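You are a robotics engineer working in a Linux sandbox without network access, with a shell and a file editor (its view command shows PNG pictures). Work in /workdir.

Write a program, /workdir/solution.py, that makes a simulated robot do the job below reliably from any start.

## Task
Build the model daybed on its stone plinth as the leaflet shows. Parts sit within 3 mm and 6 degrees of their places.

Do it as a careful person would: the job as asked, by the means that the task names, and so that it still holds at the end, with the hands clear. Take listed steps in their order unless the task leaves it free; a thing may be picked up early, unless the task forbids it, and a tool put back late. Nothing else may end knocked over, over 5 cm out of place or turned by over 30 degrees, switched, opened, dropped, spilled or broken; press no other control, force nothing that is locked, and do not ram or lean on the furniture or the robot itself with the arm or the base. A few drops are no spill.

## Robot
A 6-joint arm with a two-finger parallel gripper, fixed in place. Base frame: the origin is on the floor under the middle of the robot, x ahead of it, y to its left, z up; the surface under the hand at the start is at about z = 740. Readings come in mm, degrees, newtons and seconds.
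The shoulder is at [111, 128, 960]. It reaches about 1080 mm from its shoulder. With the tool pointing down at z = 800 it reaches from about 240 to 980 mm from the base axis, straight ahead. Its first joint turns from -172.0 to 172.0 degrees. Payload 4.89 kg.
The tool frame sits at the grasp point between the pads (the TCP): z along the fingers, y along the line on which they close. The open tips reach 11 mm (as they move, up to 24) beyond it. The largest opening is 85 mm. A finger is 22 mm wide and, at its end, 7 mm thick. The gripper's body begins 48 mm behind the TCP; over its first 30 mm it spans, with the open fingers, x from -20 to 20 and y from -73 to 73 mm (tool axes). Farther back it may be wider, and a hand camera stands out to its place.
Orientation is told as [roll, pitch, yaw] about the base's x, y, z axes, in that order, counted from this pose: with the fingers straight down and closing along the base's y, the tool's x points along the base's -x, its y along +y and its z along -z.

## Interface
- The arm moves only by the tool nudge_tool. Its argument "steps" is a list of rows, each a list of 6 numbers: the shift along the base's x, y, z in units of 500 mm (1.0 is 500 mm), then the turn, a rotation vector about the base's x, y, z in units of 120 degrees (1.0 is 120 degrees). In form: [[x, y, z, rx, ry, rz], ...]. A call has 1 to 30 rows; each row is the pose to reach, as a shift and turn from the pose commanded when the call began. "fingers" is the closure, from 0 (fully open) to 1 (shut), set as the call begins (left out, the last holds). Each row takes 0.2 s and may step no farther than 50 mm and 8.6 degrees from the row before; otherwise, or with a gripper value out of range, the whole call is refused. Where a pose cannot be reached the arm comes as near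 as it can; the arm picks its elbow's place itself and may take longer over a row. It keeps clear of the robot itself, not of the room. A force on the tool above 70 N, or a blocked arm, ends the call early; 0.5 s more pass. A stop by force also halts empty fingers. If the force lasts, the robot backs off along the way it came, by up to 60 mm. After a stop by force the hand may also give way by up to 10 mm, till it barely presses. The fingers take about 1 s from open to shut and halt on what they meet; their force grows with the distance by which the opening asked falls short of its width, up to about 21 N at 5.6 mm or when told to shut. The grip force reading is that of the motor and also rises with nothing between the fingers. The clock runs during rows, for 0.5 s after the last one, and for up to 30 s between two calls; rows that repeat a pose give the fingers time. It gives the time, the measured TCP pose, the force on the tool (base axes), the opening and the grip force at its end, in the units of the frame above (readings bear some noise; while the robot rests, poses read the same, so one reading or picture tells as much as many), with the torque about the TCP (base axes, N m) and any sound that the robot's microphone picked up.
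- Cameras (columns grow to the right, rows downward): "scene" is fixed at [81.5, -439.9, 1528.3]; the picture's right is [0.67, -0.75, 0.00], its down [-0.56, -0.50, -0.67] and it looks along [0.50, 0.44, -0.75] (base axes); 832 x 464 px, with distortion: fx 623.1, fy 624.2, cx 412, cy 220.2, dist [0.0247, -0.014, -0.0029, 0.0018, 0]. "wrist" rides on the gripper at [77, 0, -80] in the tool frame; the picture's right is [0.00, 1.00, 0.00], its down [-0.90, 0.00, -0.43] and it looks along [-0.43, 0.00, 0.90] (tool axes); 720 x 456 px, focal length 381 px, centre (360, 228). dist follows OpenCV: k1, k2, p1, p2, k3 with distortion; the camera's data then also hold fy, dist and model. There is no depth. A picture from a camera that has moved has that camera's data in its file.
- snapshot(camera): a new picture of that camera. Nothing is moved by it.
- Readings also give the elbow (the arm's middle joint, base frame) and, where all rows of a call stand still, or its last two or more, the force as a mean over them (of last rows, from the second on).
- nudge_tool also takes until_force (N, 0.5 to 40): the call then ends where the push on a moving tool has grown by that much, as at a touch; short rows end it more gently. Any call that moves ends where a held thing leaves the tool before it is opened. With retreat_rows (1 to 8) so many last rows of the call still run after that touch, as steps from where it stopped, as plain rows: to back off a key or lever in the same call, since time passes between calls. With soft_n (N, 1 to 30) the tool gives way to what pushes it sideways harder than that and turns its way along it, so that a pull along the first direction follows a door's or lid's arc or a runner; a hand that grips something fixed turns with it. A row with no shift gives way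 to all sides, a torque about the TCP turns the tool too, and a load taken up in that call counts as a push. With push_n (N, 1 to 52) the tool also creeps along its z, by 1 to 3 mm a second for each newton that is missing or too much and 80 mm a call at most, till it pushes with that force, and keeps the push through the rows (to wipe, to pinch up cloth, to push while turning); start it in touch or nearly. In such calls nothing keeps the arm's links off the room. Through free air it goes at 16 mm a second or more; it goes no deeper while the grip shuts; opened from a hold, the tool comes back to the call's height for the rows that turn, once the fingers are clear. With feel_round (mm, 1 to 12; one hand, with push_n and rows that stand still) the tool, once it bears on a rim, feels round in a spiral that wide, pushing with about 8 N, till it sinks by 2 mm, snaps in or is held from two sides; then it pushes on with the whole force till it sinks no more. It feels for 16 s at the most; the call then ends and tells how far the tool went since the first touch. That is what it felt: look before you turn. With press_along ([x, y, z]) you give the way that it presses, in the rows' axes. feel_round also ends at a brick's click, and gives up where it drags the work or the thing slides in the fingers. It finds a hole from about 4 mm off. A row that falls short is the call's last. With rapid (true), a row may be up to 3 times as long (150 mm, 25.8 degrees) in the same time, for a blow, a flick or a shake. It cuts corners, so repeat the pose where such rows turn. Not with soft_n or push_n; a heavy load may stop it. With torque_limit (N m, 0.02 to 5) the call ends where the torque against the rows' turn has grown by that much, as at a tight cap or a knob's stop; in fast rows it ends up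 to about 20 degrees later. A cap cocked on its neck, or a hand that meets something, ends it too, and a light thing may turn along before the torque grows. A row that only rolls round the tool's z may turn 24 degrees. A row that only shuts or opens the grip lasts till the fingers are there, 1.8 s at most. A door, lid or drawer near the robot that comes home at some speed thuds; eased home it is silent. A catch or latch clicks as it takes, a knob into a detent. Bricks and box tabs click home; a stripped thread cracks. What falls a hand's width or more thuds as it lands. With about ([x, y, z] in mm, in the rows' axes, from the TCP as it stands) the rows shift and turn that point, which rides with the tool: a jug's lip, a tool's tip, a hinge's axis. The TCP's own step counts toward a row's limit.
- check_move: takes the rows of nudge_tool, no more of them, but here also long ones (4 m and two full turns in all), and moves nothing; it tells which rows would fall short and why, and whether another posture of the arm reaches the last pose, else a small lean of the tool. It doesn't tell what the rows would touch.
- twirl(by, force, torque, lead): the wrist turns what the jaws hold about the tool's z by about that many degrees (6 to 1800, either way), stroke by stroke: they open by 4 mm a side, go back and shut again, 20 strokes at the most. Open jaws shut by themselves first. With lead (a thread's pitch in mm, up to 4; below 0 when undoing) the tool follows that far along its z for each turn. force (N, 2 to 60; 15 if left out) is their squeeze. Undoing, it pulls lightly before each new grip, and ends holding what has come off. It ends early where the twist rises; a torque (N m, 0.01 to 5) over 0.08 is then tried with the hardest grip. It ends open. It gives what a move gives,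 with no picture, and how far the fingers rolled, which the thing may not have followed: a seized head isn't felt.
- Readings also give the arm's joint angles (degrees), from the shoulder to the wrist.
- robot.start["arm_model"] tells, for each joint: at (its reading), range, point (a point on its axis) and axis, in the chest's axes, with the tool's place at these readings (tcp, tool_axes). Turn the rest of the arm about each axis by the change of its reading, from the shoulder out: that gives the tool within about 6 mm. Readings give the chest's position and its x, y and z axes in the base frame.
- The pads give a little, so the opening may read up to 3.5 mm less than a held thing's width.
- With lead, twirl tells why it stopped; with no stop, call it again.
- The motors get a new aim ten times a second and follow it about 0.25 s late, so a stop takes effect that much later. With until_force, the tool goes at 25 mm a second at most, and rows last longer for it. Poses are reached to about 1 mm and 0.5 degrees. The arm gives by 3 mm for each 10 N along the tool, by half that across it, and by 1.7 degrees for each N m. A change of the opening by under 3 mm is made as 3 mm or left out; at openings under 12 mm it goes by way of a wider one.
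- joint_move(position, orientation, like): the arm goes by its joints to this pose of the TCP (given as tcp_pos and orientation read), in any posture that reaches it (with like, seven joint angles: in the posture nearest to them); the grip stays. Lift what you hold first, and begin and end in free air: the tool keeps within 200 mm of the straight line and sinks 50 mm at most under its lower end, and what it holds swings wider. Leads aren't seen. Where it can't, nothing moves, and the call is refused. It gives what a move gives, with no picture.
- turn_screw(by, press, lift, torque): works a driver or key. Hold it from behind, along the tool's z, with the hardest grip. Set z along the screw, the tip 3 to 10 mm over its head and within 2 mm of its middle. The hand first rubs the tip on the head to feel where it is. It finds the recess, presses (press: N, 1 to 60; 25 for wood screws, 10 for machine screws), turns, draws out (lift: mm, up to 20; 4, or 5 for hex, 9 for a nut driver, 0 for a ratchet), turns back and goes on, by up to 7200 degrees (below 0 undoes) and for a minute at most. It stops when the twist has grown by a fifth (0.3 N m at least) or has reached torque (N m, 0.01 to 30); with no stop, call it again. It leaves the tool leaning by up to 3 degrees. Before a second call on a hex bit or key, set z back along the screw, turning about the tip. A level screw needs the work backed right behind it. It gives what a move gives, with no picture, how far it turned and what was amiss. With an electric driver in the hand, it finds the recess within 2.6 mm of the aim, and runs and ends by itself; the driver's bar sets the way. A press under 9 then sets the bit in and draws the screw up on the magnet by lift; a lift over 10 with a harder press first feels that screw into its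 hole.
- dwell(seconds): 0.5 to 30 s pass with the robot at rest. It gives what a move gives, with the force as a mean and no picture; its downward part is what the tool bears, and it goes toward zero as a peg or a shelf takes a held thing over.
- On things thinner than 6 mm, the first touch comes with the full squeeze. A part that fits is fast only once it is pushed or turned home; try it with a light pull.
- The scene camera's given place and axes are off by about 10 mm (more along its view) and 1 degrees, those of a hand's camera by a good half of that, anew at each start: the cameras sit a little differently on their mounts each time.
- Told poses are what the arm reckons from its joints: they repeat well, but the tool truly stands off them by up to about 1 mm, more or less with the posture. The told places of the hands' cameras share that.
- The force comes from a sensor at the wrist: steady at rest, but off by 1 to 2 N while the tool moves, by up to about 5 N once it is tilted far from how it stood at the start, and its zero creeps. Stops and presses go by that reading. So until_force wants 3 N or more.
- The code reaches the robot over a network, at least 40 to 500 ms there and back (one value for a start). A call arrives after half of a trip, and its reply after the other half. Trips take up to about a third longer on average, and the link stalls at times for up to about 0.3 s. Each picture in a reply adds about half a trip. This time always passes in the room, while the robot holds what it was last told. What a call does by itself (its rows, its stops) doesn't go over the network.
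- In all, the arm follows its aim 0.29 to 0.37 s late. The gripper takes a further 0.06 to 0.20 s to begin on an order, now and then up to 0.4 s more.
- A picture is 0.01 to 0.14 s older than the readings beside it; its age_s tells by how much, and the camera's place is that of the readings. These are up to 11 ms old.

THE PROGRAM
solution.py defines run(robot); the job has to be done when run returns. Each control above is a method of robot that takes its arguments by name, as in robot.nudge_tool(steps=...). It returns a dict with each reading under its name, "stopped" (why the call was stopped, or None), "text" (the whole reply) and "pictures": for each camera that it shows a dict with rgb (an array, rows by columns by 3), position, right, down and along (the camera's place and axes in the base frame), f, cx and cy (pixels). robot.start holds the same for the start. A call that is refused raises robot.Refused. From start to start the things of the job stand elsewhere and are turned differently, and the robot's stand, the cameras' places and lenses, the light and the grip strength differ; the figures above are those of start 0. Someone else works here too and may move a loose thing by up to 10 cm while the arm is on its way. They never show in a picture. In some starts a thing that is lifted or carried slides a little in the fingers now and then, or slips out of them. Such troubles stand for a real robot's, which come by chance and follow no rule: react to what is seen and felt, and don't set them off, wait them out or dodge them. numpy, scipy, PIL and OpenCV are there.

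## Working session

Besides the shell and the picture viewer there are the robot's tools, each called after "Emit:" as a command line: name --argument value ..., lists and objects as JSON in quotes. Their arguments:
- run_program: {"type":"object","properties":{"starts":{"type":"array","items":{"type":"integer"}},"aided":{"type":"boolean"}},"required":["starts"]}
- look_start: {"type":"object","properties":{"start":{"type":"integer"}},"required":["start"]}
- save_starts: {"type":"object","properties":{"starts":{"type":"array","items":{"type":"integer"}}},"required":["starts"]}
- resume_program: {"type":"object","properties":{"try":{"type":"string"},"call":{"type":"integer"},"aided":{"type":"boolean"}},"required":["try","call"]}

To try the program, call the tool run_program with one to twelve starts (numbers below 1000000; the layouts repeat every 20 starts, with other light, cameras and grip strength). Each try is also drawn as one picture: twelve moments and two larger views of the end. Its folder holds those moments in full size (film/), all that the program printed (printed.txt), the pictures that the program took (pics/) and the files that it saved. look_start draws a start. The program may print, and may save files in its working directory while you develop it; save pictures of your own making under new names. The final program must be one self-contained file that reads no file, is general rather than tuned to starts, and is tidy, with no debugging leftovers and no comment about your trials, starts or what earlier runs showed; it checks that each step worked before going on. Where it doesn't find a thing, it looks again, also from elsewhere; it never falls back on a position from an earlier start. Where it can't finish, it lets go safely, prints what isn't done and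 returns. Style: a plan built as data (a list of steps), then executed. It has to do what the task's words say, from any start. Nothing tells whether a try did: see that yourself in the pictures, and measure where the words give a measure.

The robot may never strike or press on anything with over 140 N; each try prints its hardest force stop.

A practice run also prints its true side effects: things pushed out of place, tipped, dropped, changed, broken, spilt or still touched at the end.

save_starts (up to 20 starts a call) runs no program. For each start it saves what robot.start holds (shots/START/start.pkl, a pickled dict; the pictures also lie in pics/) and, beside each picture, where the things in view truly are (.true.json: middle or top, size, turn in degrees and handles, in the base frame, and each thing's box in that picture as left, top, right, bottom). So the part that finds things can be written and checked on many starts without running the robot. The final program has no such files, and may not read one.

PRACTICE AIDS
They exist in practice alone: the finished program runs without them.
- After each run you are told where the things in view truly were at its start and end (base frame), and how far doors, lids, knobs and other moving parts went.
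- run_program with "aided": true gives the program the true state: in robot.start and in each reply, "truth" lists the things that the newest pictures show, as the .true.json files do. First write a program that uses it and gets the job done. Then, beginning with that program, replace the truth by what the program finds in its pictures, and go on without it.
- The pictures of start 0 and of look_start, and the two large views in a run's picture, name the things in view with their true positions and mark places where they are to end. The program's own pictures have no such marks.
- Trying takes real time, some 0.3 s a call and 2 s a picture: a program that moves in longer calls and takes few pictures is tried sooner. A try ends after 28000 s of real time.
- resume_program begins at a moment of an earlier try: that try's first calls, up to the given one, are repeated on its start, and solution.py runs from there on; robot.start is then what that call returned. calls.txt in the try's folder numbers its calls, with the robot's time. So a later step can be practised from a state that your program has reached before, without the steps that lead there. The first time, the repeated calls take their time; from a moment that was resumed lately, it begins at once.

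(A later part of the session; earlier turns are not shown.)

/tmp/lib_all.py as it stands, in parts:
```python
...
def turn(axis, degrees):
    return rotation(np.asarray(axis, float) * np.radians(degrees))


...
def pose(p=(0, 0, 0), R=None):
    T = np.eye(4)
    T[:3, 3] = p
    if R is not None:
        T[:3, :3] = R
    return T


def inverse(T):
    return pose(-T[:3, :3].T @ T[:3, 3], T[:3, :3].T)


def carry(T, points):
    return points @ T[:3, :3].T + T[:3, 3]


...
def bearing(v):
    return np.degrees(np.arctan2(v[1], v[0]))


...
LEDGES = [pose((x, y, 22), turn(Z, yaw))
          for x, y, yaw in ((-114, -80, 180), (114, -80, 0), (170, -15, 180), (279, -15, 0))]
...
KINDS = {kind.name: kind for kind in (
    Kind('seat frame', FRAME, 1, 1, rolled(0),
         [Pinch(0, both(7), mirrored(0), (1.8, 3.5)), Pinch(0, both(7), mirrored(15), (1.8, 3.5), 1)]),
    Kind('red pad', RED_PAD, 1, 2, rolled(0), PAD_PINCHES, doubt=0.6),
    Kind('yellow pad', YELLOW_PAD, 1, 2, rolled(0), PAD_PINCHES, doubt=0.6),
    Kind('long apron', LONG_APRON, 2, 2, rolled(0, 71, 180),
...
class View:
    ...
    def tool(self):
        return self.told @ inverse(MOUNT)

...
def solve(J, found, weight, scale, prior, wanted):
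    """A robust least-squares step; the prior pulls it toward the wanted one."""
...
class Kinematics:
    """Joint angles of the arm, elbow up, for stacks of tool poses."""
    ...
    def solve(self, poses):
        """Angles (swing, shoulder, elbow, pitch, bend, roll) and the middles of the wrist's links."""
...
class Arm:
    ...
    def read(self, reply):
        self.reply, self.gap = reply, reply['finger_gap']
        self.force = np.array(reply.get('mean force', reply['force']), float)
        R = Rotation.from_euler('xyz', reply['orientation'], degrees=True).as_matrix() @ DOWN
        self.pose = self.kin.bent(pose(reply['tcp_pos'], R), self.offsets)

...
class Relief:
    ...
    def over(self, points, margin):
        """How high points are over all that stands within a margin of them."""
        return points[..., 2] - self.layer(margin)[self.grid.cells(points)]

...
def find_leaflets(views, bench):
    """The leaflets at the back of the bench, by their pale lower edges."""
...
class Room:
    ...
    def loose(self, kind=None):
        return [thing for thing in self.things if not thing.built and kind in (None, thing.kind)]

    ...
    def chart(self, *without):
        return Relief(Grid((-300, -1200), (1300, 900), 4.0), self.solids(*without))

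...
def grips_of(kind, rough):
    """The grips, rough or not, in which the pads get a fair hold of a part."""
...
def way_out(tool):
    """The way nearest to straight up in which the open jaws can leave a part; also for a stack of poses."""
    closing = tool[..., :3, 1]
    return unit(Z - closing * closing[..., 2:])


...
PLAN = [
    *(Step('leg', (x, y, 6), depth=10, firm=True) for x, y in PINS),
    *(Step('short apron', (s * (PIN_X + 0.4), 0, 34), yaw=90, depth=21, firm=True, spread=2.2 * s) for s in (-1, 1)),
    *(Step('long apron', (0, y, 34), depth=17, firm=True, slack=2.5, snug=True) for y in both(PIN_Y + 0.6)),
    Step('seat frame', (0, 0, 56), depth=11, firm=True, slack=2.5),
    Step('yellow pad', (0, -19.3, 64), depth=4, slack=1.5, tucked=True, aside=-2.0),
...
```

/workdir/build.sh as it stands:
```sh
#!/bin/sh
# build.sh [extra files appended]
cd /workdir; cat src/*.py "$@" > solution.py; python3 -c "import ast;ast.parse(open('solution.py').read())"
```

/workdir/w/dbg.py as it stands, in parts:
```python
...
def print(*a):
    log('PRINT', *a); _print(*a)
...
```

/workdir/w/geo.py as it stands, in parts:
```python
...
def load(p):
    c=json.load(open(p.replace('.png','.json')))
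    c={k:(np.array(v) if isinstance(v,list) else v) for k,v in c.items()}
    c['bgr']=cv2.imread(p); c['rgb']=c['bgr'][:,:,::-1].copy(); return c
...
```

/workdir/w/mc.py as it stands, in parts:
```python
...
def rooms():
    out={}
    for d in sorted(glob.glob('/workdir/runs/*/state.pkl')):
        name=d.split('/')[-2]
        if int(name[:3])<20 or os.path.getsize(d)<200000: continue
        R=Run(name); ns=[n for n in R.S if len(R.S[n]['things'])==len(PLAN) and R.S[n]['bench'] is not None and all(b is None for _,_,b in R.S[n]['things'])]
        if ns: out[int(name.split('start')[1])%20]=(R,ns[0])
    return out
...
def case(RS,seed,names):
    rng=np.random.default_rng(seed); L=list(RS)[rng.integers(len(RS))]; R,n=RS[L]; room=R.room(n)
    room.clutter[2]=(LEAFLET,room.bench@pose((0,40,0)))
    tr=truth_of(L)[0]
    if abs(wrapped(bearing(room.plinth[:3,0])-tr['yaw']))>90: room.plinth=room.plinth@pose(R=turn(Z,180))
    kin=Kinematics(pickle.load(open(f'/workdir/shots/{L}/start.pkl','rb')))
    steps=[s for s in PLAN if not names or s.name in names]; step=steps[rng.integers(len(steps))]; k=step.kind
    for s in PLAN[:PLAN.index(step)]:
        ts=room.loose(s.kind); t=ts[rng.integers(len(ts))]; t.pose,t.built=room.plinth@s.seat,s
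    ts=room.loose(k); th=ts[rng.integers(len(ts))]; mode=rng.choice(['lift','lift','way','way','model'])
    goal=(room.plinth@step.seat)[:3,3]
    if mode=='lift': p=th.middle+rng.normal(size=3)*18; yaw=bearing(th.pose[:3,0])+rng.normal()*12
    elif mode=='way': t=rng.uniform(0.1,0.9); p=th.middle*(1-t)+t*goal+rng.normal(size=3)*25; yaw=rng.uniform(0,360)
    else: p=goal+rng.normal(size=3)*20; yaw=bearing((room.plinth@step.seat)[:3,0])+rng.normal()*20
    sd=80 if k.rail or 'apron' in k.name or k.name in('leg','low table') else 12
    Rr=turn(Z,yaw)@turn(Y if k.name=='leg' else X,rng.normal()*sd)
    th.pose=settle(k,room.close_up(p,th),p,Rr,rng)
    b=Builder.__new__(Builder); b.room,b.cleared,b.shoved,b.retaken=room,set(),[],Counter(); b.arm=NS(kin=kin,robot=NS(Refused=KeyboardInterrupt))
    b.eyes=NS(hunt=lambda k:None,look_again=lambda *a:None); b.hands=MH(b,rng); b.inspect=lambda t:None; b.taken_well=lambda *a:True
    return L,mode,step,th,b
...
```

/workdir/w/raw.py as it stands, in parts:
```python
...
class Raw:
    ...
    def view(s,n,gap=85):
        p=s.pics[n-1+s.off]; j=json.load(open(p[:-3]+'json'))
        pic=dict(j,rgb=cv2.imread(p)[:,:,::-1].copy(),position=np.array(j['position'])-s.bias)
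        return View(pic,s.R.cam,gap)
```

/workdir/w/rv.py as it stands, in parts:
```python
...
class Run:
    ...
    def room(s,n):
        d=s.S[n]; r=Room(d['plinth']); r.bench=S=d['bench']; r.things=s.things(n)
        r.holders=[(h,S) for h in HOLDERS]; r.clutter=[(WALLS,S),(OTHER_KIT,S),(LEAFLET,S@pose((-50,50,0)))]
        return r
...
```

Emit:
resume_program --try "071_start238" --call 493

```text
start 238: the program ran to its end; ended at 1326 s after 201 calls; force stops 0; side effects: none; picture: runs/077_start238/film.png
truly, at the start (base frame, mm): stone plinth middle [467.0, -364.0, 748.0], turned -64.0 degrees; model leg middle [312.0, -587.0, 764.0], turned -35.0 degrees; model leg middle [494.0, -801.0, 773.0], turned -30.0 degrees; model leg middle [297.0, -733.0, 770.0], turned 55.0 degrees; model leg middle [249.0, -503.0, 770.0], turned 32.0 degrees; short apron middle [476.0, -747.0, 761.0], turned -135.0 degrees; long apron middle [589.0, -542.0, 756.0], turned -135.0 degrees; short apron middle [183.0, -736.0, 751.0], turned -33.0 degrees; long apron middle [624.0, -578.0, 756.0], turned -135.0 degrees; seat frame middle [684.0, -320.0, 746.0], turned -43.0 degrees; yellow model pad middle [738.0, -217.0, 746.0], turned -46.0 degrees; red model pad middle [801.0, -178.0, 746.0], turned -43.0 degrees; model backrest middle [663.0, -617.0, 764.0], turned -135.0 degrees; model armrest middle [310.0, -616.0, 760.0], turned -45.0 degrees; model armrest middle [278.0, -648.0, 760.0], turned -45.0 degrees; model bolster middle [353.0, -803.0, 747.0], turned 72.0 degrees
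truly, at the end (base frame, mm): stone plinth middle [467.0, -365.0, 748.0], turned -64.0 degrees; model leg middle [553.0, -439.0, 776.0], turned -64.0 degrees; model leg middle [471.0, -478.0, 776.0], turned -154.0 degrees; model leg middle [462.0, -252.0, 776.0], turned -154.0 degrees; model leg middle [381.0, -291.0, 776.0], turned -154.0 degrees; long apron middle [426.0, -385.0, 785.0], turned -64.0 degrees; short apron middle [421.0, -271.0, 785.0], turned 26.0 degrees; long apron middle [508.0, -346.0, 785.0], turned -64.0 degrees; seat frame middle [467.0, -366.0, 802.0], turned -64.0 degrees; yellow model pad middle [449.0, -375.0, 810.0], turned -64.0 degrees; red model pad middle [484.0, -358.0, 810.0], turned -64.0 degrees; model backrest middle [502.0, -636.0, 755.0], turned -45.0 degrees; model armrest middle [310.0, -616.0, 760.0], turned -45.0 degrees; model armrest middle [278.0, -648.0, 760.0], turned -45.0 degrees; model bolster middle [430.0, -288.0, 823.0], turned 116.0 degrees; model cushion middle [445.0, -319.0, 823.0], turned -157.0 degrees
, slack=2.5, detour=0.0, tucked=False, aside=0.0, spread=0.0, snug=False, spare=12.0) is not in list
Trying again: Step(name='seat frame', place=(0, 0, 56), yaw=0.0, depth=11, drops=(0.0,), firm=True, slack=2.5, detour=0.0, tucked=False, aside=0.0, spread=0.0, snug=False, spare=12.0) is not in list
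Trying again: Step(name='seat frame', place=(0, 0, 56), yaw=0.0, depth=11, drops=(0.0,), firm=True, slack=2.5, detour=0.0, tucked=False, aside=0.0, spread=0.0, snug=False, spare=12.0) is not in list
Trying again: Step(name='seat frame', place=(0, 0, 56), yaw=0.0, depth=11, drops=(0.0,), firm=True, slack=2.5, detour=0.0, tucked=False, aside=0.0, spread=0.0, snug=False, spare=12.0) is not in list
Trying again: Step(name='seat frame', place=(0, 0, 56), yaw=0.0, depth=11, drops=(0.0,), firm=True, slack=2.5, detour=0.0, tucked=False, aside=0.0, spread=0.0, snug=False, spare=12.0) is not in list
Trying again: Step(name='seat frame', place=(0, 0, 56), yaw=0.0, depth=11, drops=(0.0,), firm=True, slack=2.5, detour=0.0, tucked=False, aside=0.0, spread=0.0, snug=False, spare=12.0) is not in list
Trying again: Step(name='seat frame', place=(0, 0, 56), yaw=0.0, depth=11, drops=(0.0,), firm=True, slack=2.5, detour=0.0, tucked=False, aside=0.0, spread=0.0, snug=False, spare=12.0) is not in list
Trying again: Step(name='seat frame', place=(0, 0, 56), yaw=0.0, depth=11, drops=(0.0,), firm=True, slack=2.5, detour=0.0, tucked=False, aside=0.0, spread=0.0, snug=False, spare=12.0) is not in list
Trying again: Step(name='seat frame', place=(0, 0, 56), yaw=0.0, depth=11, drops=(0.0,), firm=True, slack=2.5, detour=0.0, tucked=False, aside=0.0, spread=0.0, snug=False, spare=12.0) is not in list
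Trying again: Step(name='seat frame', place=(0, 0, 56), yaw=0.0, depth=11, drops=(0.0,), firm=True, slack=2.5, detour=0.0, tucked=False, aside=0.0, spread=0.0, snug=False, spare=12.0) is not in list
Trying again: Step(name='seat frame', place=(0, 0, 56), yaw=0.0, depth=11, drops=(0.0,), firm=True, slack=2.5, detour=0.0, tucked=False, aside=0.0, spread=0.0, snug=False, spare=12.0) is not in list
Trying again: Step(name='seat frame', place=(0, 0, 56), yaw=0.0, depth=11, drops=(0.0,), firm=True, slack=2.5, detour=0.0, tucked=False, aside=0.0, spread=0.0, snug=False, spare=12.0) is not in list
Giving up: Step(name='seat frame', place=(0, 0, 56), yaw=0.0, depth=11, drops=(0.0,), firm=True, slack=2.5, detour=0.0, tucked=False, aside=0.0, spread=0.0, snug=False, spare=12.0) is not in list. Not put in:
```

```bash
cd /workdir && grep "EXP\|set down\|park " runs/077_start238/log.txt | cut -c1-150
```

```text
 966.6 #000   park backrest from [ 613. -551.  751.] cost 2.2 w35 tip[0, -2, 28] tilt 4/30 gaps 53/47 drop 0
 989.6 #003     set down [0.15 0.27 0.02] [-1.8  1.7  1.6]
1007.6 #007 EXP 30 30 12 47 35 slope 40.51
1007.6 #007 EXP none 30 27 12
1007.6 #007 EXP none 30 33 12
1007.6 #007 EXP none 30 30 5
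1007.6 #007 EXP none 30 27 5
1007.6 #007   park backrest from [ 502. -638.  755.] cost 11.3 w8 tip[60, 0, 29] tilt 56/59 gaps 20/13 drop 0
1029.8 #010     set down [-0.58 -0.81 -0.69] [ 1.5 -3.5 -2.9]
1048.7 #014 EXP 36 30 5 13 8 slope 41.55
1048.7 #014   park backrest from [ 502. -637.  755.] cost 10.7 w8 tip[60, 0, 29] tilt 55/59 gaps 20/13 drop 0
1068.7 #017     set down [-0.5  -1.32 -1.35] [ 1.3 -3.4 -1.7]
1085.7 #021 EXP 36 33 5 13 8 slope 36.00
1085.7 #021   park backrest from [ 501. -637.  754.] cost 4.7 w35 tip[0, 1, 28] tilt 36/30 gaps 47/47 drop 0
1104.5 #024     set down [ 0.25  0.3  -0.89] [-2.8 -0.4  3.5]
1122.5 #028 EXP 30 30 12 47 35 slope 42.28
1122.5 #028 EXP none 30 27 12
1122.5 #028 EXP none 30 33 12
1122.5 #028 EXP none 30 30 5
1122.5 #028 EXP none 30 27 5
1122.5 #028   park backrest from [ 503. -637.  755.] cost 10.7 w8 tip[60, 0, 29] tilt 55/59 gaps 20/13 drop 0
1143.8 #031     set down [-0.49 -1.03  0.37] [ 1.3 -3.5 -2.3]
1162.2 #035 EXP 36 30 5 13 8 slope 35.91
1162.2 #035   park backrest from [ 497. -641.  753.] cost 5.6 w35 tip[0, 1, 28] tilt 36/36 gaps 42/40 drop 0
1183.3 #038     set down [ 0.31 -0.38  0.12] [-3.   0.3  3.9]
1199.9 #042 EXP 36 33 5 40 35 slope 43.23
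1199.9 #042 EXP none 30 30 12
1199.9 #042 EXP none 30 27 12
1199.9 #042 EXP none 30 33 12
1199.9 #042 EXP none 30 30 5
1199.9 #042 EXP none 30 27 5
1199.9 #042   park backrest from [ 503. -636.  756.] cost 10.4 w8 tip[60, 0, 29] tilt 54/59 gaps 26/13 drop 0
1222.9 #045     set down [-0.28 -1.46 -0.75] [ 0.9 -3.4 -2.4]
1241.2 #049 EXP 36 30 5 13 8 slope 42.16
1241.2 #049   park backrest from [ 502. -636.  755.] cost 10.7 w8 tip[60, 0, 29] tilt 55/59 gaps 20/13 drop 0
1260.1 #052     set down [-1.1  -1.17 -0.38] [ 1.5 -3.1 -3. ]
1278.8 #056 EXP 36 33 5 13 8 slope 41.71
```

```bash
cd /workdir; grep -n -A32 "^def find_leaflets" src/f_find.py; grep -n -A12 "^def near_by" src/*.py; grep -n -B2 -A14 "def room" w/rv.py
```

```text
394:def find_leaflets(views, bench):
395-    """The leaflets at the back of the bench, by their pale lower edges."""
396-    corners = carry(bench, BENCH)
397-    grid = Grid(corners.min(0) - 200, corners.max(0) + 200, 3.0)
398-    seen = sum(grid.warp(view, view.unmasked(3), TABLE + 2) for view in views)
399-    pale = (seen[..., 0] + 0.05) / (seen[..., 1] + 0.1)
400-    edge, side = np.linspace(-204, 204, 24), np.linspace(6, 60, 8)
401-    inner, outer = (np.array([(x, -5 * s, 0) for x in edge]
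402-                             + [(k * (210 + 6 * s), y, 0) for k in (-1, 1) for y in side]) for s in (-1, 1))
403-    found = []
404-    for xs in (np.arange(-200, 200, 4), np.arange(600, 850, 4)):
405-        places = carry(bench, np.array([(x, y, 0) for x in xs for y in np.arange(-20, 120, 4)]))
406-        rated = []
407-        for yaw in range(-20, 21, 2):
408-            R = bench[:3, :3] @ turn(Z, yaw)
409-            score = (pale[grid.cells(places[:, None] + inner @ R.T)]
410-                     - pale[grid.cells(places[:, None] + outer @ R.T)]).mean(1)
411-            rated.append((score.max(), pose(places[score.argmax()], R)))
412-        score, T = max(rated, key=lambda pair: pair[0])
413-        if DEBUG: print('leaflet', round(score, 2), carry(inverse(bench), T[:3, 3]).round(), round(bearing((inverse(bench) @ T)[:3, 0])))  #DBG
414-        if score > 0.12:
415-            found.append((LEAFLET, T))
416-    return found
417-
418-
419-DEBUG = False  #DBG
src/f_find.py:203:def near_by(solid, T, solids, reach=50):
src/f_find.py-204-    """Those of the solids that come near one."""
src/f_find.py-205-    points = carry(T, solid.skin(10.0))
src/f_find.py-206-    return [(other, place) for other, place in solids
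src/f_find.py-207-            if other.distance(carry(inverse(place), points)).min() < reach]
src/f_find.py-208-
src/f_find.py-209-
src/f_find.py-210-@functools.cache
src/f_find.py-211-def filling(solid):
src/f_find.py-212-    """Points spread through a solid."""
src/f_find.py-213-    points = np.mgrid[tuple(map(slice, solid.low + 1.5, solid.high, [3] * 3))].reshape(3, -1).T
src/f_find.py-214-    points = points[solid.distance(points) < 0]
src/f_find.py-215-    return points[np.random.default_rng(0).permutation(len(points))[:400]]
13-        return mkview(dict(told=d['told'],gap=d['gap'],rgb=cv2.imread(s.pics[n-1+max(off,0)])[:,:,::-1].copy()),s.cam)
14-    def things(s,n): return [Thing(KINDS[k],T,None if b is None else PLAN[b]) for k,T,b in s.S[n]['things']]
15:    def room(s,n):
16-        d=s.S[n]; r=Room(d['plinth']); r.bench=S=d['bench']; r.things=s.things(n)
17-        r.holders=[(h,S) for h in HOLDERS]; r.clutter=[(WALLS,S),(OTHER_KIT,S),(LEAFLET,S@pose((-50,50,0)))]
18-        return r
19-    def img(s,n,draw=True,crop=None,k=1):
20-        v=s.view(n); d=s.S[n]; im=cv2.resize(gam(v.rgb[:,:,::-1]),None,fx=k,fy=k,interpolation=cv2.INTER_CUBIC)
21-        items=[t.placed for t in s.things(n)]+([(PLINTH,d['plinth'])] if d['plinth'] is not None else [])
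22-        if d['held']:
23-            nm,H=d['held'][:2]; T=v.tool@H
24-            c=[i for i,t in enumerate(s.things(n)) if t.kind.name==nm and not t.built]
25-            items=[(KINDS[nm].solid,T)]+[it for i,it in enumerate(items) if not(i in c and np.linalg.norm(it[1][:3,3]-T[:3,3])<30)]
26-        for i,it in enumerate(items if draw else []):
27-            e=seen_edges(*it,v,[o for o in items if o is not it],4/k)
28-            if e is not None:
29-                for p in e.uv: cv2.circle(im,tuple(int(round(((a+.5)*k-.5)*16)) for a in p),12,(255,255,0) if d['held'] and i==0 else (0,255,0),-1,cv2.LINE_AA,4)
```

```bash
cd /workdir && cat > w/t86.py <<'E'
import sys; sys.argv=sys.argv[:1]
exec(open('/workdir/w/mc.py').read().split("if __name__=='__main__':\n    RS")[0])
RS=rooms(); out={}
for L in sorted(RS):
    R,n=RS[L]; room=R.room(n)
    ns=[i for i in range(max(n-16,1),n) if i in R.S]
    try:
        views=[R.view(i) for i in ns]; f=find_leaflets(views,room.bench)
    except Exception as e: print(L,R.dir,e); continue
    out[L]=[inverse(room.bench)@T for _,T in f]
    print(L,R.dir[-12:],n,[((T[:2,3]).round().tolist(),round(bearing(T[:3,0]))) for T in out[L]],'plinth',(inverse(room.bench)@room.plinth)[:2,3].round(),round(bearing((inverse(room.bench)@room.plinth)[:3,0])),flush=True)
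pickle.dump(out,open('/workdir/w/leaflets.pkl','wb'))
E
timeout 550 python3 w/t86.py
```

```text
0 071_start240 29 [([0.0, 48.0], 0), ([728.0, 36.0], 0)] plinth [   2. -231.] -1
1 066_start221 29 [([-20.0, 52.0], 0), ([728.0, 40.0], 0)] plinth [  44. -359.] 116
2 071_start242 29 [([-16.0, 48.0], 0), ([732.0, 36.0], 0)] plinth [  -8. -227.] 1
3 071_start243 29 [([0.0, 48.0], 0), ([732.0, 36.0], 0)] plinth [  -2. -229.] -2
4 071_start244 29 [([-8.0, 52.0], -2), ([728.0, 36.0], 0)] plinth [ -13. -229.] -1
5 071_start245 29 [([16.0, 40.0], 0), ([728.0, 36.0], 0)] plinth [  -5. -223.] 0
6 071_start246 29 [([-56.0, 40.0], -2), ([732.0, 36.0], 0)] plinth [ -13. -230.] -1
7 071_start247 29 [([-100.0, 48.0], 2), ([728.0, 36.0], -2)] plinth [  -0. -220.] 0
8 071_start248 29 [([-32.0, 40.0], 0), ([728.0, 44.0], 2)] plinth [  -4. -380.] -140
9 071_start249 29 [([0.0, 48.0], 0), ([732.0, 36.0], 0)] plinth [  -0. -220.] 0
10 061_start170 29 [([16.0, 40.0], 0), ([732.0, 36.0], 0)] plinth [ -60. -287.] -92
11 055_start191 29 [([4.0, 52.0], 2), ([732.0, 36.0], -2)] plinth [  -2. -292.] 107
12 066_start212 29 [([-72.0, 44.0], -2), ([732.0, 36.0], 0)] plinth [   3. -209.] -1
13 066_start213 29 [([-8.0, 44.0], 0), ([728.0, 40.0], 0)] plinth [  -6. -321.] 133
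14 066_start214 29 [([-44.0, 44.0], 0), ([732.0, 36.0], 0)] plinth [ -19. -222.] 0
15 066_start215 29 [([24.0, 52.0], 0), ([732.0, 36.0], 0)] plinth [   1. -293.] -85
16 066_start216 29 [([24.0, 52.0], 0), ([724.0, 36.0], 0)] plinth [  20. -233.] -2
17 066_start217 29 [([-64.0, 40.0], -2), ([728.0, 40.0], 0)] plinth [   6. -222.] 2
18 071_start238 29 [([20.0, 48.0], 2), ([728.0, 44.0], 2)] plinth [ -39. -317.] 71
19 066_start219 29 [([12.0, 56.0], -2), ([732.0, 40.0], 2)] plinth [  -2. -227.] 0
```

```bash
cd /workdir && sed -n 1,171p src/e_arm.py
```

```text
# ---------------------------------------------------------------- the arm

GIVE = 0.3  # mm that the arm gives for each newton


class Trouble(Exception):
    """Something did not go as planned; the step may be tried again."""


class Kinematics:
    """Joint angles of the arm, elbow up, for stacks of tool poses."""

    def __init__(self, start):
        model = start['arm_model']
        points = np.array(model['point']) + start['chest position']
        self.base = points[0]
        side = np.array(model['axis'][1])

        def in_plane(v):
            return np.linalg.norm(v - side * (v @ side))

        self.upper, self.fore = in_plane(points[3] - points[1]), in_plane(points[4] - points[3])
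        self.offset = (points[5] - points[0]) @ side
        to_tcp = np.array(model['tcp']) + start['chest position'] - points[5]
        self.wrist, self.hand = abs(to_tcp @ model['axis'][5]), abs(to_tcp @ model['axis'][6])

    def solve(self, poses):
        """Angles (swing, shoulder, elbow, pitch, bend, roll) and the middles of the wrist's links."""
        x, z = poses[:, :3, 0], poses[:, :3, 2]
        centre = poses[:, :3, 3] - self.hand * z
        c = centre - self.base
        flat = np.maximum(np.hypot(c[:, 0], c[:, 1]), self.offset + 1)
        swing = np.arctan2(c[:, 1], c[:, 0]) - np.arcsin(self.offset / flat)
        out = np.c_[np.cos(swing), np.sin(swing), 0 * swing]
        side = np.cross(Z, out)
        u = unit(np.cross(z, side))
        w = c - self.wrist * u
        r, h = (w * out).sum(1), w[:, 2]
        cosine = (r ** 2 + h ** 2 - self.upper ** 2 - self.fore ** 2) / (2 * self.upper * self.fore)
        elbow = np.arccos(np.clip(cosine, -1, 1))
        shoulder = np.arctan2(r, h) - np.arctan2(self.fore * np.sin(elbow),
                                                 self.upper + self.fore * np.cos(elbow))
        pitch = shoulder + elbow + np.pi / 2 - np.arctan2((u * out).sum(1), u[:, 2])
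        bend = np.arccos(np.clip((z * side).sum(1), -1, 1))
        roll = np.arctan2(-(x * np.cross(z, u)).sum(1), -(x * u).sum(1))
        second = centre - self.wrist * u
        links = np.stack([centre, second, second - (self.offset - 7) * side], axis=1)
        return np.degrees(np.c_[swing, shoulder, elbow, pitch, bend, roll]), links, r

    def reaches(self, poses, chart, spare=1.0):
        """Can the arm take these poses, clear of itself and the room? A goal wants something to spare."""
        q, links, out = self.solve(poses)
        swing, _, elbow, pitch, bend, roll = q.T
        folded = np.abs(pitch - 88)
        return ((elbow > 5 + 12 * spare) & (elbow < 156 - 6 * spare) & (out > 100 + 10 * spare)
                & (folded < 143 - 5 * spare) & (np.abs(roll) < 173 - 4 * spare) & (np.abs(swing) < 107 - 3 * spare)
                & (bend > 18 + 4 * spare) & (bend < 143 - 4 * spare - 14 * ramp(folded, 60, 110))
                & (chart.over(links, 60).min(1) > 68 + 10 * spare))

    def wrist_axes(self, T):
        """A point on the axis and its direction, for the wrist's bend and pitch."""
        centre, second, third = self.solve(T[None])[1][0]
        return [(centre, unit(centre - second)), (second, unit(second - third))]

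    def bent(self, T, offsets):
        """A tool pose with those two joints turned a little further (radians)."""
        for (point, axis), offset in zip(self.wrist_axes(T), offsets):
            T = pose(point, rotation(axis * offset)) @ shifted(T, -point)
        return T


def leaning(axis):
    """The shortest turn from straight down to this tool axis."""
    normal = np.cross(-Z, axis)
    return rotation(unit(normal) * np.arctan2(np.linalg.norm(normal), -axis[2]))


def yaw_of(T):
    return bearing((leaning(T[:3, 2]).T @ T[:3, :3] @ DOWN)[:, 0])


def upright(p, yaw, tilt=0.0):
    """A tool pose whose camera looks toward the yaw; a tilt leans the fingers that way too."""
    return pose(p, turn(Z, yaw) @ turn(Y, -tilt) @ DOWN)


def straight(A, B, pace=46.0, swing=7.8):
    step = step_between(A, B)
    n = int(np.ceil(max(np.linalg.norm(step[:3]) / pace, np.degrees(np.linalg.norm(step[3:])) / swing, 1)))
    return [stepped(A, step * (i + 1) / n) for i in range(n)]


class Arm:
    """Sends poses to the robot and keeps its last readings, both corrected by the offsets of the wrist's joints."""

    def __init__(self, robot):
        self.robot, self.kin, self.offsets = robot, Kinematics(robot.start), np.zeros(2)
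        self.read(robot.start)
        self.aim, self.opening = self.pose, self.gap
        self.camera = Camera(table_chroma(robot.start['pictures']['wrist']['rgb']))
        self.biases = []

    def read(self, reply):
        self.reply, self.gap = reply, reply['finger_gap']
        self.force = np.array(reply.get('mean force', reply['force']), float)
        R = Rotation.from_euler('xyz', reply['orientation'], degrees=True).as_matrix() @ DOWN
        self.pose = self.kin.bent(pose(reply['tcp_pos'], R), self.offsets)

    def correct(self, seat, offsets, views):
        """Takes on a new calibration, and brings some views into line with it."""
        change, self.offsets, self.camera.seat = offsets - self.offsets, offsets, seat
        self.pose, self.aim = self.kin.bent(self.pose, change), self.kin.bent(self.aim, change)
        for view in views:
            view.told = self.kin.bent(view.tool, change) @ MOUNT
            view.mask_hand()

    def follow(self, poses, opening=None, **options):
        """Goes through the poses. False if a call was stopped or fell short."""
        if opening is not None:
            self.opening = float(np.clip(opening, 0, 85.3))
            options['fingers'] = 1 - self.opening / 85.3
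        for first in range(0, len(poses), 30):
            batch = poses[first:first + 30]
            origin, *told = (self.kin.bent(T, -self.offsets) for T in [self.aim, *batch])
            steps = [step_between(origin, T) for T in told]
            rows = [[*map(float, s[:3] / 500), *map(float, np.degrees(s[3:]) / 120)] for s in steps]
            self.read(self.robot.nudge_tool(steps=rows, **options))
            self.aim = batch[-1]
            distance, angle = apart(self.pose, self.aim)
            if self.reply['stopped'] or distance > 4 + GIVE * np.linalg.norm(self.force) or angle > 2:
                if 'until_force' not in options: log('  !short', distance, angle, self.reply['text'][-200:])  #DBG
                self.aim = self.pose
                return False
        return True

    def line(self, T, pace=46.0, rest=0, **options):
        return self.follow(straight(self.aim, T, pace) + [T] * rest, **options)

    def swing(self, A, B):
        """Poses on an arc round the robot from A to B; the wrist rolls the way that its joint allows."""
        rolls = self.kin.solve(np.array([A, B]))[0]
        first, last = yaw_of(A), yaw_of(B)
        last += 360 * np.round((first + np.diff(rolls[:, 0] - rolls[:, 5])[0] - last) / 360)
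        lean = np.degrees(np.arccos(np.clip(A[:3, 2] @ B[:3, 2], -1, 1)))
        a, b = (np.array([np.hypot(*T[:2, 3]), bearing(T[:3, 3]), T[2, 3]]) for T in (A, B))
        length = np.linalg.norm((b - a) * (1, np.radians(max(a[0], b[0])), 1))
        n = int(np.ceil(max(length / 46, np.hypot(last - first, 1.2 * lean) / 7.0, 1)))
        poses = []
        for t in np.arange(1, n + 1) / n:
            axis, (radius, angle, height) = unit(A[:3, 2] * (1 - t) + B[:3, 2] * t), a + t * (b - a)
            poses.append(pose(radius * heading(angle) + height * Z,
                              leaning(axis) @ turn(Z, first + t * (last - first)) @ DOWN))
        return [T for pair in zip([A] + poses, poses) for T in straight(*pair, 48, 8.3)]

    def look(self):
        """A picture from the hand. Its told place is brought into the frame of the tool's readings."""
        view = View(self.robot.snapshot(camera='wrist')['pictures']['wrist'], self.camera, self.gap)
        tool = self.kin.bent(view.tool, self.offsets)
        self.biases.append((tool - self.pose)[:3, 3])
        view.told = shifted(tool, -(self.biases[-1] + np.mean(self.biases[-25:], axis=0)) / 2) @ MOUNT
        view.mask_hand()
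        return view


def aimed(point, distance, azimuth, elevation, seat=np.eye(4)):
    """The tool pose at which the camera looks at a point."""
    T = upright((0, 0, 0), azimuth, 90 - elevation - 25.46)
    camera = T @ MOUNT @ seat
    return shifted(T, point - distance * camera[:3, 2] - camera[:3, 3])
```

```bash
cd /workdir && cat > w/t85.py <<'E'
import sys; sys.argv=sys.argv[:1]
exec(open('/workdir/w/mc.py').read().split("if __name__=='__main__':\n    RS")[0])
RS=rooms(); k=KINDS['backrest']; step=[s for s in PLAN if s.kind is k][0]
flat=np.array([-Y,Z,-X]).T
for L in (0,3,9):
    R,n=RS[L]; room=R.room(n); kin=Kinematics(pickle.load(open(f'/workdir/shots/{L}/start.pkl','rb')))
    for s in PLAN[:PLAN.index(step)]:
        t=room.loose(s.kind)[0]; t.pose,t.built=room.plinth@s.seat,s
    th=room.loose(k)[0]
    for a in (37,):
        z=(22+2.5*np.cos(np.radians(a)))/np.sin(np.radians(a))
        T=room.bench@LEDGES[3]@pose(R=turn(Y,a))@pose(4*Z,flat)@pose((20,0,-z))
        grips=grips_of(k,False); tools=T@np.array([g.tool for g in grips]); chart=room.chart(th)
        q,links,out=kin.solve(tools); tilt=np.degrees(np.arccos(-tools[:,2,2])); ov=chart.over(links,60)
        up=tools.copy(); up[:,:3,3]+=75*way_out(tools); q2,l2,o2=kin.solve(up); ov2=chart.over(l2,60)
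        for i in np.flatnonzero(tilt<62)[::7]:
            print(L,grips[i].tool[:3,3].round(),'tilt',tilt[i].round(),q[i].round(),ov[i].round(),'|',q2[i].round(),ov2[i].round(), carry(inverse(room.bench),links[i]).round().tolist())
E
timeout 500 python3 w/t85.py
```

```text
0 [-57.   0.  45.] tilt 59.0 [ -10.   78.   25.   69.  140. -158.] [-113.   71.  176.] | [  -7.   77.   22.   60.  138. -154.] [-68. 114. 142.] [[110.0, 143.0, 155.0], [95.0, 63.0, 212.0], [220.0, 40.0, 212.0]]
0 [33.  0. 50.] tilt 59.0 [-11.  61.  61.  88. 141.  21.] [ 30. 192. 192.] | [ -7.  58.  59.  79. 138.  26.] [ 75. 253. 243.] [[106.0, 53.0, 158.0], [90.0, -28.0, 214.0], [214.0, -53.0, 214.0]]
0 [37.  0. 47.] tilt 56.0 [-11.  56.  75. 112. 143.   8.] [117. 176. 176.] | [ -7.  52.  73. 101. 142.  15.] [162. 250. 231.] [[94.0, 11.0, 166.0], [76.0, -82.0, 198.0], [201.0, -106.0, 198.0]]
0 [-49.   0.  53.] tilt 54.0 [ -9.  62.  64. 123. 144.  -2.] [ 49. 162. 162.] | [ -5.  58.  64. 112. 143.   5.] [ 94. 227. 217.] [[80.0, 56.0, 177.0], [64.0, -42.0, 184.0], [189.0, -63.0, 184.0]]
0 [-45.   0.  48.] tilt 53.0 [-10.  60.  75. 148. 142. -16.] [126. 131. 131.] | [ -6.  55.  75. 138. 143.  -9.] [171. 205. 186.] [[81.0, 10.0, 176.0], [64.0, -86.0, 153.0], [189.0, -108.0, 153.0]]
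0 [49.  0. 53.] tilt 54.0 [-12.  53. 100. 183. 137. 150.] [109.  27.  89.] | [ -7.  46. 101. 172. 140. 157.] [154.  81.  91.] [[80.0, -126.0, 177.0], [62.0, -211.0, 127.0], [186.0, -238.0, 127.0]]
0 [53.  0. 47.] tilt 56.0 [-15.  55. 105. 202. 130. 139.] [76. -1. 61.] | [ -9.  48. 107. 193. 134. 145.] [112.  49.  59.] [[94.0, -171.0, 166.0], [76.0, -242.0, 99.0], [198.0, -274.0, 99.0]]
0 [-33.   0.  50.] tilt 59.0 [-15.  60.  93. 205. 123. 134.] [ 90. -11.  41.] | [ -9.  55.  95. 199. 127. 138.] [135.  27.  59.] [[106.0, -123.0, 158.0], [90.0, -183.0, 79.0], [213.0, -215.0, 79.0]]
0 [-72.   0.  45.] tilt 59.0 [ -10.   85.   12.   61.  140. -158.] [-113.   43.  148.] | [  -6.   87.    0.   48.  138. -153.] [-68.  86. 114.] [[110.0, 158.0, 155.0], [95.0, 78.0, 212.0], [220.0, 55.0, 212.0]]
0 [-72.   0.  50.] tilt 59.0 [-10.  85.  12.  61. 140.  22.] [-110.   46.  152.] | [ -6.  87.   0.  48. 138.  27.] [-65.  89. 117.] [[106.0, 158.0, 158.0], [92.0, 78.0, 216.0], [217.0, 56.0, 216.0]]
0 [-8.  0. 47.] tilt 56.0 [ -10.   62.   63.  105.  143. -171.] [ 39. 178. 178.] | [  -6.   58.   62.   95.  142. -164.] [ 84. 241. 231.] [[94.0, 56.0, 166.0], [77.0, -36.0, 200.0], [202.0, -59.0, 200.0]]
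0 [-8.  0. 52.] tilt 56.0 [-10.  61.  63. 104. 143.  10.] [ 42. 181. 181.] | [ -6.  58.  61.  94. 141.  16.] [ 87. 245. 235.] [[90.0, 56.0, 169.0], [74.0, -36.0, 203.0], [199.0, -59.0, 203.0]]
0 [56.  0. 48.] tilt 54.0 [-11.  52.  89. 139. 144. 175.] [152.  86. 161.] | [  -6.   47.   88.  127.  143. -177.] [207. 133. 143.] [[84.0, -49.0, 174.0], [65.0, -147.0, 176.0], [190.0, -171.0, 176.0]]
0 [56.  0. 53.] tilt 54.0 [-11.  52.  89. 138. 144.  -5.] [155.  90. 164.] | [ -6.  47.  88. 126. 143.   3.] [210. 137. 147.] [[80.0, -49.0, 177.0], [62.0, -147.0, 180.0], [186.0, -171.0, 180.0]]
0 [-60.   0.  48.] tilt 53.0 [-10.  62.  71. 146. 142. -16.] [ 98. 132. 132.] | [ -5.  57.  72. 136. 143.  -9.] [143. 197. 187.] [[81.0, 25.0, 176.0], [65.0, -71.0, 154.0], [190.0, -93.0, 154.0]]
0 [-56.   0.  53.] tilt 54.0 [-11.  61.  79. 168. 138. 152.] [155. 108. 118.] | [ -6.  55.  81. 159. 140. 158.] [210. 167. 115.] [[80.0, -21.0, 177.0], [64.0, -108.0, 130.0], [189.0, -131.0, 130.0]]
0 [ 4.  0. 48.] tilt 54.0 [-12.  56.  91. 177. 137. -30.] [152.  25.  87.] | [ -7.  50.  93. 167. 140. -23.] [216.  78.  88.] [[84.0, -81.0, 174.0], [67.0, -167.0, 125.0], [191.0, -193.0, 125.0]]
0 [ 8.  0. 52.] tilt 56.0 [-13.  57.  97. 195. 131. 141.] [101.   3.  65.] | [ -8.  50.  99. 187. 134. 146.] [147.  53.  63.] [[90.0, -126.0, 169.0], [73.0, -199.0, 103.0], [197.0, -228.0, 103.0]]
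0 [68.  0. 47.] tilt 56.0 [-15.  54. 107. 204. 130. -41.] [76. -1. 60.] | [ -9.  47. 109. 195. 134. -35.] [112.  49.  59.] [[94.0, -186.0, 166.0], [75.0, -257.0, 98.0], [198.0, -290.0, 98.0]]
0 [72.  0. 50.] tilt 59.0 [-18.  56. 111. 220. 121. 132.] [ 67. -12.  49.] | [-11.  49. 114. 213. 126. 137.] [103.  26.  58.] [[106.0, -228.0, 158.0], [88.0, -286.0, 78.0], [209.0, -324.0, 78.0]]
3 [-57.   0.  45.] tilt 59.0 [  -4.   90.    0.   49.  136. -150.] [-113.   68.  198.] | [  -0.   87.    0.   43.  134. -146.] [-68. 109. 116.] [[110.0, 143.0, 155.0], [105.0, 68.0, 220.0], [232.0, 60.0, 220.0]]
3 [33.  0. 50.] tilt 59.0 [ -4.  70.  41.  70. 136.  30.] [ 33. 201. 201.] | [  0.  69.  35.  61. 134.  34.] [ 78. 250. 250.] [[106.0, 53.0, 158.0], [101.0, -22.0, 223.0], [227.0, -31.0, 223.0]]
3 [37.  0. 47.] tilt 56.0 [ -3.  62.  59.  93. 140.  20.] [113. 191. 191.] | [  1.  60.  55.  83. 138.  26.] [158. 262. 243.] [[94.0, 11.0, 166.0], [89.0, -77.0, 213.0], [216.0, -84.0, 213.0]]
3 [-49.   0.  53.] tilt 54.0 [ -2.  69.  47. 102. 142.  10.] [ 45. 178. 178.] | [  2.  67.  42.  91. 141.  16.] [ 90. 242. 232.] [[80.0, 56.0, 177.0], [77.0, -41.0, 200.0], [204.0, -45.0, 200.0]]
3 [-45.   0.  48.] tilt 53.0 [ -2.  65.  62. 129. 143.  -4.] [129. 149. 149.] | [  2.  61.  59. 118. 143.   3.] [174. 223. 204.] [[81.0, 10.0, 176.0], [77.0, -90.0, 171.0], [204.0, -95.0, 171.0]]
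3 [49.  0. 53.] tilt 54.0 [ -3.  55.  91. 165. 141. 163.] [109.  43. 105.] | [  2.  49.  90. 153. 142. 171.] [154.  99. 108.] [[80.0, -126.0, 177.0], [76.0, -220.0, 143.0], [203.0, -226.0, 143.0]]
3 [53.  0. 47.] tilt 56.0 [ -4.  56.  96. 188. 136. 150.] [76. 18. 71.] | [  1.  50.  97. 177. 139. 157.] [111.  62.  94.] [[94.0, -171.0, 166.0], [88.0, -253.0, 109.0], [215.0, -262.0, 109.0]]
3 [-33.   0.  50.] tilt 59.0 [ -5.  63.  84. 194. 130. 142.] [89. -6. 46.] | [  0.  58.  84. 186. 134. 147.] [135.  34.  66.] [[106.0, -123.0, 158.0], [100.0, -191.0, 85.0], [226.0, -202.0, 85.0]]
3 [-72.   0.  45.] tilt 59.0 [  -4.   90.    0.   49.  136. -150.] [-113.   40.  217.] | [  -0.   87.    0.   43.  134. -146.] [-68.  88.  95.] [[110.0, 158.0, 155.0], [105.0, 83.0, 220.0], [232.0, 75.0, 220.0]]
3 [-72.   0.  50.] tilt 59.0 [ -3.  90.   0.  48. 136.  30.] [-110.   43.  221.] | [  0.  87.   0.  43. 134.  34.] [-65.  91.  91.] [[106.0, 158.0, 158.0], [101.0, 83.0, 224.0], [228.0, 76.0, 224.0]]
3 [-8.  0. 47.] tilt 56.0 [  -3.   69.   44.   85.  140. -160.] [ 35. 191. 191.] | [   1.   68.   39.   75.  138. -154.] [ 80. 253. 243.] [[94.0, 56.0, 166.0], [89.0, -32.0, 213.0], [216.0, -39.0, 213.0]]
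3 [-8.  0. 52.] tilt 56.0 [ -3.  69.  44.  85. 140.  21.] [ 38. 195. 195.] | [  1.  68.  39.  74. 138.  26.] [ 83. 256. 246.] [[90.0, 56.0, 169.0], [86.0, -32.0, 217.0], [213.0, -38.0, 217.0]]
3 [56.  0. 48.] tilt 54.0 [  -3.   56.   76.  119.  143. -171.] [152. 105. 184.] | [   2.   53.   73.  107.  141. -164.] [207. 150. 182.] [[84.0, -49.0, 174.0], [80.0, -146.0, 196.0], [207.0, -152.0, 196.0]]
3 [56.  0. 53.] tilt 54.0 [ -2.  56.  76. 118. 142.   9.] [155. 109. 188.] | [  2.  52.  73. 106. 141.  16.] [210. 154. 186.] [[80.0, -49.0, 177.0], [76.0, -146.0, 200.0], [203.0, -151.0, 200.0]]
3 [-60.   0.  48.] tilt 53.0 [ -2.  67.  57. 127. 143.  -4.] [101. 149. 149.] | [  2.  63.  55. 116. 143.   3.] [146. 223. 204.] [[81.0, 25.0, 176.0], [77.0, -75.0, 171.0], [204.0, -80.0, 171.0]]
3 [-56.   0.  53.] tilt 54.0 [ -2.  64.  68. 151. 141. 163.] [155.  76. 132.] | [  2.  60.  67. 141. 142. 170.] [210. 130. 176.] [[80.0, -21.0, 177.0], [77.0, -116.0, 144.0], [204.0, -121.0, 144.0]]
3 [ 4.  0. 48.] tilt 54.0 [ -3.  59.  82. 160. 141. -17.] [152.  40. 102.] | [  2.  54.  81. 149. 142. -10.] [216.  95. 127.] [[84.0, -81.0, 174.0], [80.0, -175.0, 140.0], [207.0, -182.0, 140.0]]
3 [ 8.  0. 52.] tilt 56.0 [ -4.  59.  88. 181. 137. 151.] [101.  22.  75.] | [  2.  54.  88. 171. 139. 158.] [146.  65.  97.] [[90.0, -126.0, 169.0], [85.0, -208.0, 113.0], [212.0, -216.0, 113.0]]
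3 [68.  0. 47.] tilt 56.0 [ -4.  55.  99. 189. 136. -30.] [76. 18. 71.] | [  1.  49.  99. 179. 139. -23.] [111.  62.  94.] [[94.0, -186.0, 166.0], [88.0, -268.0, 109.0], [215.0, -277.0, 109.0]]
3 [72.  0. 50.] tilt 59.0 [ -6.  57. 103. 208. 130. 141.] [67. -7. 46.] | [  0.  51. 104. 199. 134. 147.] [103.  34. 118.] [[106.0, -228.0, 158.0], [99.0, -296.0, 84.0], [225.0, -308.0, 84.0]]
9 [-57.   0.  45.] tilt 59.0 [ -12.   91.    0.   57.  141. -161.] [-113.   68.  166.] | [  -9.   88.    0.   51.  139. -156.] [-68. 118. 153.] [[110.0, 143.0, 155.0], [92.0, 62.0, 209.0], [216.0, 35.0, 209.0]]
9 [33.  0. 50.] tilt 59.0 [-13.  82.  18.  68. 142.  18.] [ 30. 189. 189.] | [ -9.  79.  16.  59. 140.  23.] [ 75. 250. 240.] [[106.0, 53.0, 158.0], [86.0, -29.0, 211.0], [210.0, -58.0, 211.0]]
9 [37.  0. 47.] tilt 56.0 [-13.  70.  46. 100. 144.   5.] [116. 172. 172.] | [ -9.  66.  46.  91. 143.  12.] [161. 245. 226.] [[94.0, 11.0, 166.0], [72.0, -82.0, 194.0], [196.0, -111.0, 194.0]]
9 [-49.   0.  53.] tilt 54.0 [-12.  80.  27. 106. 144.  -6.] [ 49. 157. 157.] | [ -8.  76.  28.  97. 143.   0.] [ 94. 221. 211.] [[80.0, 56.0, 177.0], [60.0, -42.0, 179.0], [185.0, -67.0, 179.0]]
9 [-45.   0.  48.] tilt 53.0 [-12.  74.  46. 135. 141. -20.] [126. 127. 127.] | [ -8.  68.  48. 127. 142. -14.] [171. 187. 181.] [[81.0, 10.0, 176.0], [61.0, -84.0, 149.0], [185.0, -111.0, 149.0]]
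9 [49.  0. 53.] tilt 54.0 [-14.  61.  79. 172. 136. 147.] [ 86.  24. 108.] | [-10.  55.  82. 164. 138. 153.] [122.  76.  86.] [[80.0, -126.0, 177.0], [59.0, -209.0, 124.0], [182.0, -240.0, 124.0]]
9 [53.  0. 47.] tilt 56.0 [-17.  62.  85. 190. 128. 137.] [76. -3. 59.] | [-12.  56.  88. 184. 132. 142.] [112.  46.  56.] [[94.0, -171.0, 166.0], [73.0, -240.0, 97.0], [195.0, -277.0, 97.0]]
9 [-33.   0.  50.] tilt 59.0 [-16.  69.  71. 192. 121. 133.] [ 67. -12.  40.] | [-12.  63.  74. 187. 125. 136.] [127.  26.  50.] [[106.0, -123.0, 158.0], [88.0, -182.0, 78.0], [210.0, -218.0, 78.0]]
9 [-72.   0.  45.] tilt 59.0 [ -12.   91.    0.   57.  141. -160.] [-113.   47.  138.] | [  -9.   88.    0.   51.  139. -156.] [-68.  90. 125.] [[110.0, 158.0, 155.0], [92.0, 77.0, 210.0], [217.0, 50.0, 210.0]]
9 [-72.   0.  50.] tilt 59.0 [-12.  90.   0.  57. 141.  20.] [-110.   43.  135.] | [ -8.  87.   0.  50. 139.  24.] [-65.  93. 128.] [[106.0, 158.0, 158.0], [89.0, 77.0, 213.0], [213.0, 51.0, 213.0]]
9 [-8.  0. 47.] tilt 56.0 [ -12.   80.   25.   88.  144. -174.] [ 39. 174. 174.] | [  -9.   76.   24.   79.  142. -168.] [ 84. 237. 227.] [[94.0, 56.0, 166.0], [74.0, -37.0, 196.0], [198.0, -64.0, 196.0]]
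9 [-8.  0. 52.] tilt 56.0 [-12.  80.  25.  87. 144.   7.] [ 42. 177. 177.] | [ -8.  76.  24.  78. 142.  13.] [ 87. 240. 230.] [[90.0, 56.0, 169.0], [70.0, -37.0, 199.0], [194.0, -64.0, 199.0]]
9 [56.  0. 48.] tilt 54.0 [-13.  63.  65. 129. 144. 171.] [152.  72. 156.] | [ -9.  58.  66. 119. 144. 178.] [207. 127. 136.] [[84.0, -49.0, 174.0], [61.0, -146.0, 171.0], [185.0, -175.0, 171.0]]
9 [56.  0. 53.] tilt 54.0 [-13.  63.  65. 129. 144.  -8.] [155.  75. 159.] | [ -9.  58.  66. 119. 143.  -1.] [210. 130. 140.] [[80.0, -49.0, 177.0], [58.0, -146.0, 175.0], [182.0, -175.0, 175.0]]
9 [-60.   0.  48.] tilt 53.0 [-12.  76.  40. 131. 141. -19.] [ 98. 127. 127.] | [ -8.  71.  42. 124. 142. -13.] [143. 191. 181.] [[81.0, 25.0, 176.0], [61.0, -69.0, 149.0], [185.0, -96.0, 149.0]]
9 [-56.   0.  53.] tilt 54.0 [-13.  72.  52. 155. 137. 149.] [155.  59. 111.] | [ -8.  67.  55. 148. 139. 155.] [210. 110. 110.] [[80.0, -21.0, 177.0], [61.0, -106.0, 127.0], [185.0, -134.0, 127.0]]
9 [ 4.  0. 48.] tilt 54.0 [-14.  66.  69. 165. 136. -32.] [152.  22.  84.] | [ -9.  60.  71. 158. 138. -27.] [216.  74.  83.] [[84.0, -81.0, 174.0], [64.0, -164.0, 122.0], [187.0, -195.0, 122.0]]
9 [ 8.  0. 52.] tilt 56.0 [-15.  65.  75. 183. 129. 139.] [79.  1. 63.] | [-10.  59.  78. 177. 132. 143.] [115.  50.  60.] [[90.0, -126.0, 169.0], [71.0, -197.0, 101.0], [193.0, -230.0, 101.0]]
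9 [68.  0. 47.] tilt 56.0 [-17.  60.  88. 192. 128. -43.] [76. -3. 59.] | [-12.  54.  91. 186. 132. -38.] [112.  46.  56.] [[94.0, -186.0, 166.0], [73.0, -255.0, 97.0], [195.0, -292.0, 97.0]]
9 [72.  0. 50.] tilt 59.0 [-19.  61.  93. 207. 119. 131.] [ 67. -13.  48.] | [-14.  55.  96. 202. 124. 135.] [103.  25.  57.] [[106.0, -228.0, 158.0], [86.0, -285.0, 77.0], [206.0, -326.0, 77.0]]
```

```bash
cd /workdir && ./build.sh w/dbg.py && (timeout 420 python3 w/mc.py 9000 5 backrest > w/mc_a.txt 2>&1 &) ; timeout 420 python3 w/mc.py 9100 5 backrest > w/mc_b.txt 2>&1; sleep 20; grep -c "^ok" w/mc_a.txt w/mc_b.txt; grep -v "^ok" w/mc_a.txt w/mc_b.txt | cut -c1-160
```

```text
w/mc_a.txt:116
w/mc_b.txt:89
w/mc_a.txt:FAIL 9002 L 8 backrest model plinth [28. 76. 18.] yaw 0 up [-0.  -0.8 -0.6] TROUBLE 4s
w/mc_a.txt:FAIL 9017 L 0 backrest model plinth [-9. 77. 19.] yaw 3 up [-0.   0.6  0.8] TROUBLE 4s
w/mc_a.txt:FAIL 9059 L 3 backrest model plinth [ 9. 74. 19.] yaw 0 up [-0.   0.6  0.8] TROUBLE 2s
w/mc_a.txt:FAIL 9100 L 11 backrest lift bench [-4. 31. 18.] yaw -178 up [-0.   0.7  0.7] TROUBLE 4s
w/mc_a.txt:FAIL 9110 L 18 backrest model bench [-132. -284.    4.] yaw 69 up [ 0.  1. -0.] TROUBLE 9s
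w/mc_b.txt:FAIL 9110 L 18 backrest model bench [-132. -284.    4.] yaw 69 up [ 0.  1. -0.] TROUBLE 8s
w/mc_b.txt:FAIL 9125 L 2 backrest model plinth [ 1. 74. 19.] yaw 0 up [0.  0.6 0.8] TROUBLE 2s
w/mc_b.txt:FAIL 9170 L 3 backrest model plinth [ 4. 74. 19.] yaw 0 up [ 0.  -0.7 -0.7] TROUBLE 2s
```

```bash
cd /workdir && ./build.sh w/dbg.py && rm -rf w/src_v12 && cp -r src w/src_v12; cat w/ends.py
```

```text
import re,sys,numpy as np
PL={'model leg':([(a*104,b*45) for a in(1,-1) for b in(1,-1)],776,90,0),
'short apron':([(104,0),(-104,0)],785,180,90),'long apron':([(0,45),(0,-45)],785,180,0),
'seat frame':([(0,0)],802,360,0),'yellow model pad':([(0,-19)],810,180,0),'red model pad':([(0,19)],810,180,0),
'model backrest':([(0,47)],820,180,0),'model armrest':([(106,-5),(-106,-5)],816,360,90),
'model bolster':([(86,0),(-86,0)],823,180,0),'model cushion':([(50,0),(-50,0)],823,90,0),'model table':([(0,0)],828,180,0)}
for l in open(sys.argv[1]):
    n,l=l.split(' ',1)
    it=[(m[1].strip(),np.array(eval(m[2])),float(m[3])) for m in re.finditer(r'([a-z ]+) middle (\[.*?\]), turned (\S+) deg',l)]
    _,p0,a0=it[0]; c,s=np.cos(np.radians(a0)),np.sin(np.radians(a0))
    out=[]
    for k,p,a in it[1:]:
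        d=p-p0; q=np.array([c*d[0]+s*d[1],-s*d[0]+c*d[1]]); pts,z,sym,off=PL[k]
        e=min(np.linalg.norm([*(q-np.array(t)),p[2]-z]) for t in pts); da=(a-a0-off+sym/2)%sym-sym/2
        out.append((e,abs(da),k))
    w=max(out); t=max(out,key=lambda x:x[1])
    print(n,len(out),'worst %.1f mm (%s); worst turn %.0f (%s)'%(w[0],w[2],t[1],t[2]))
```

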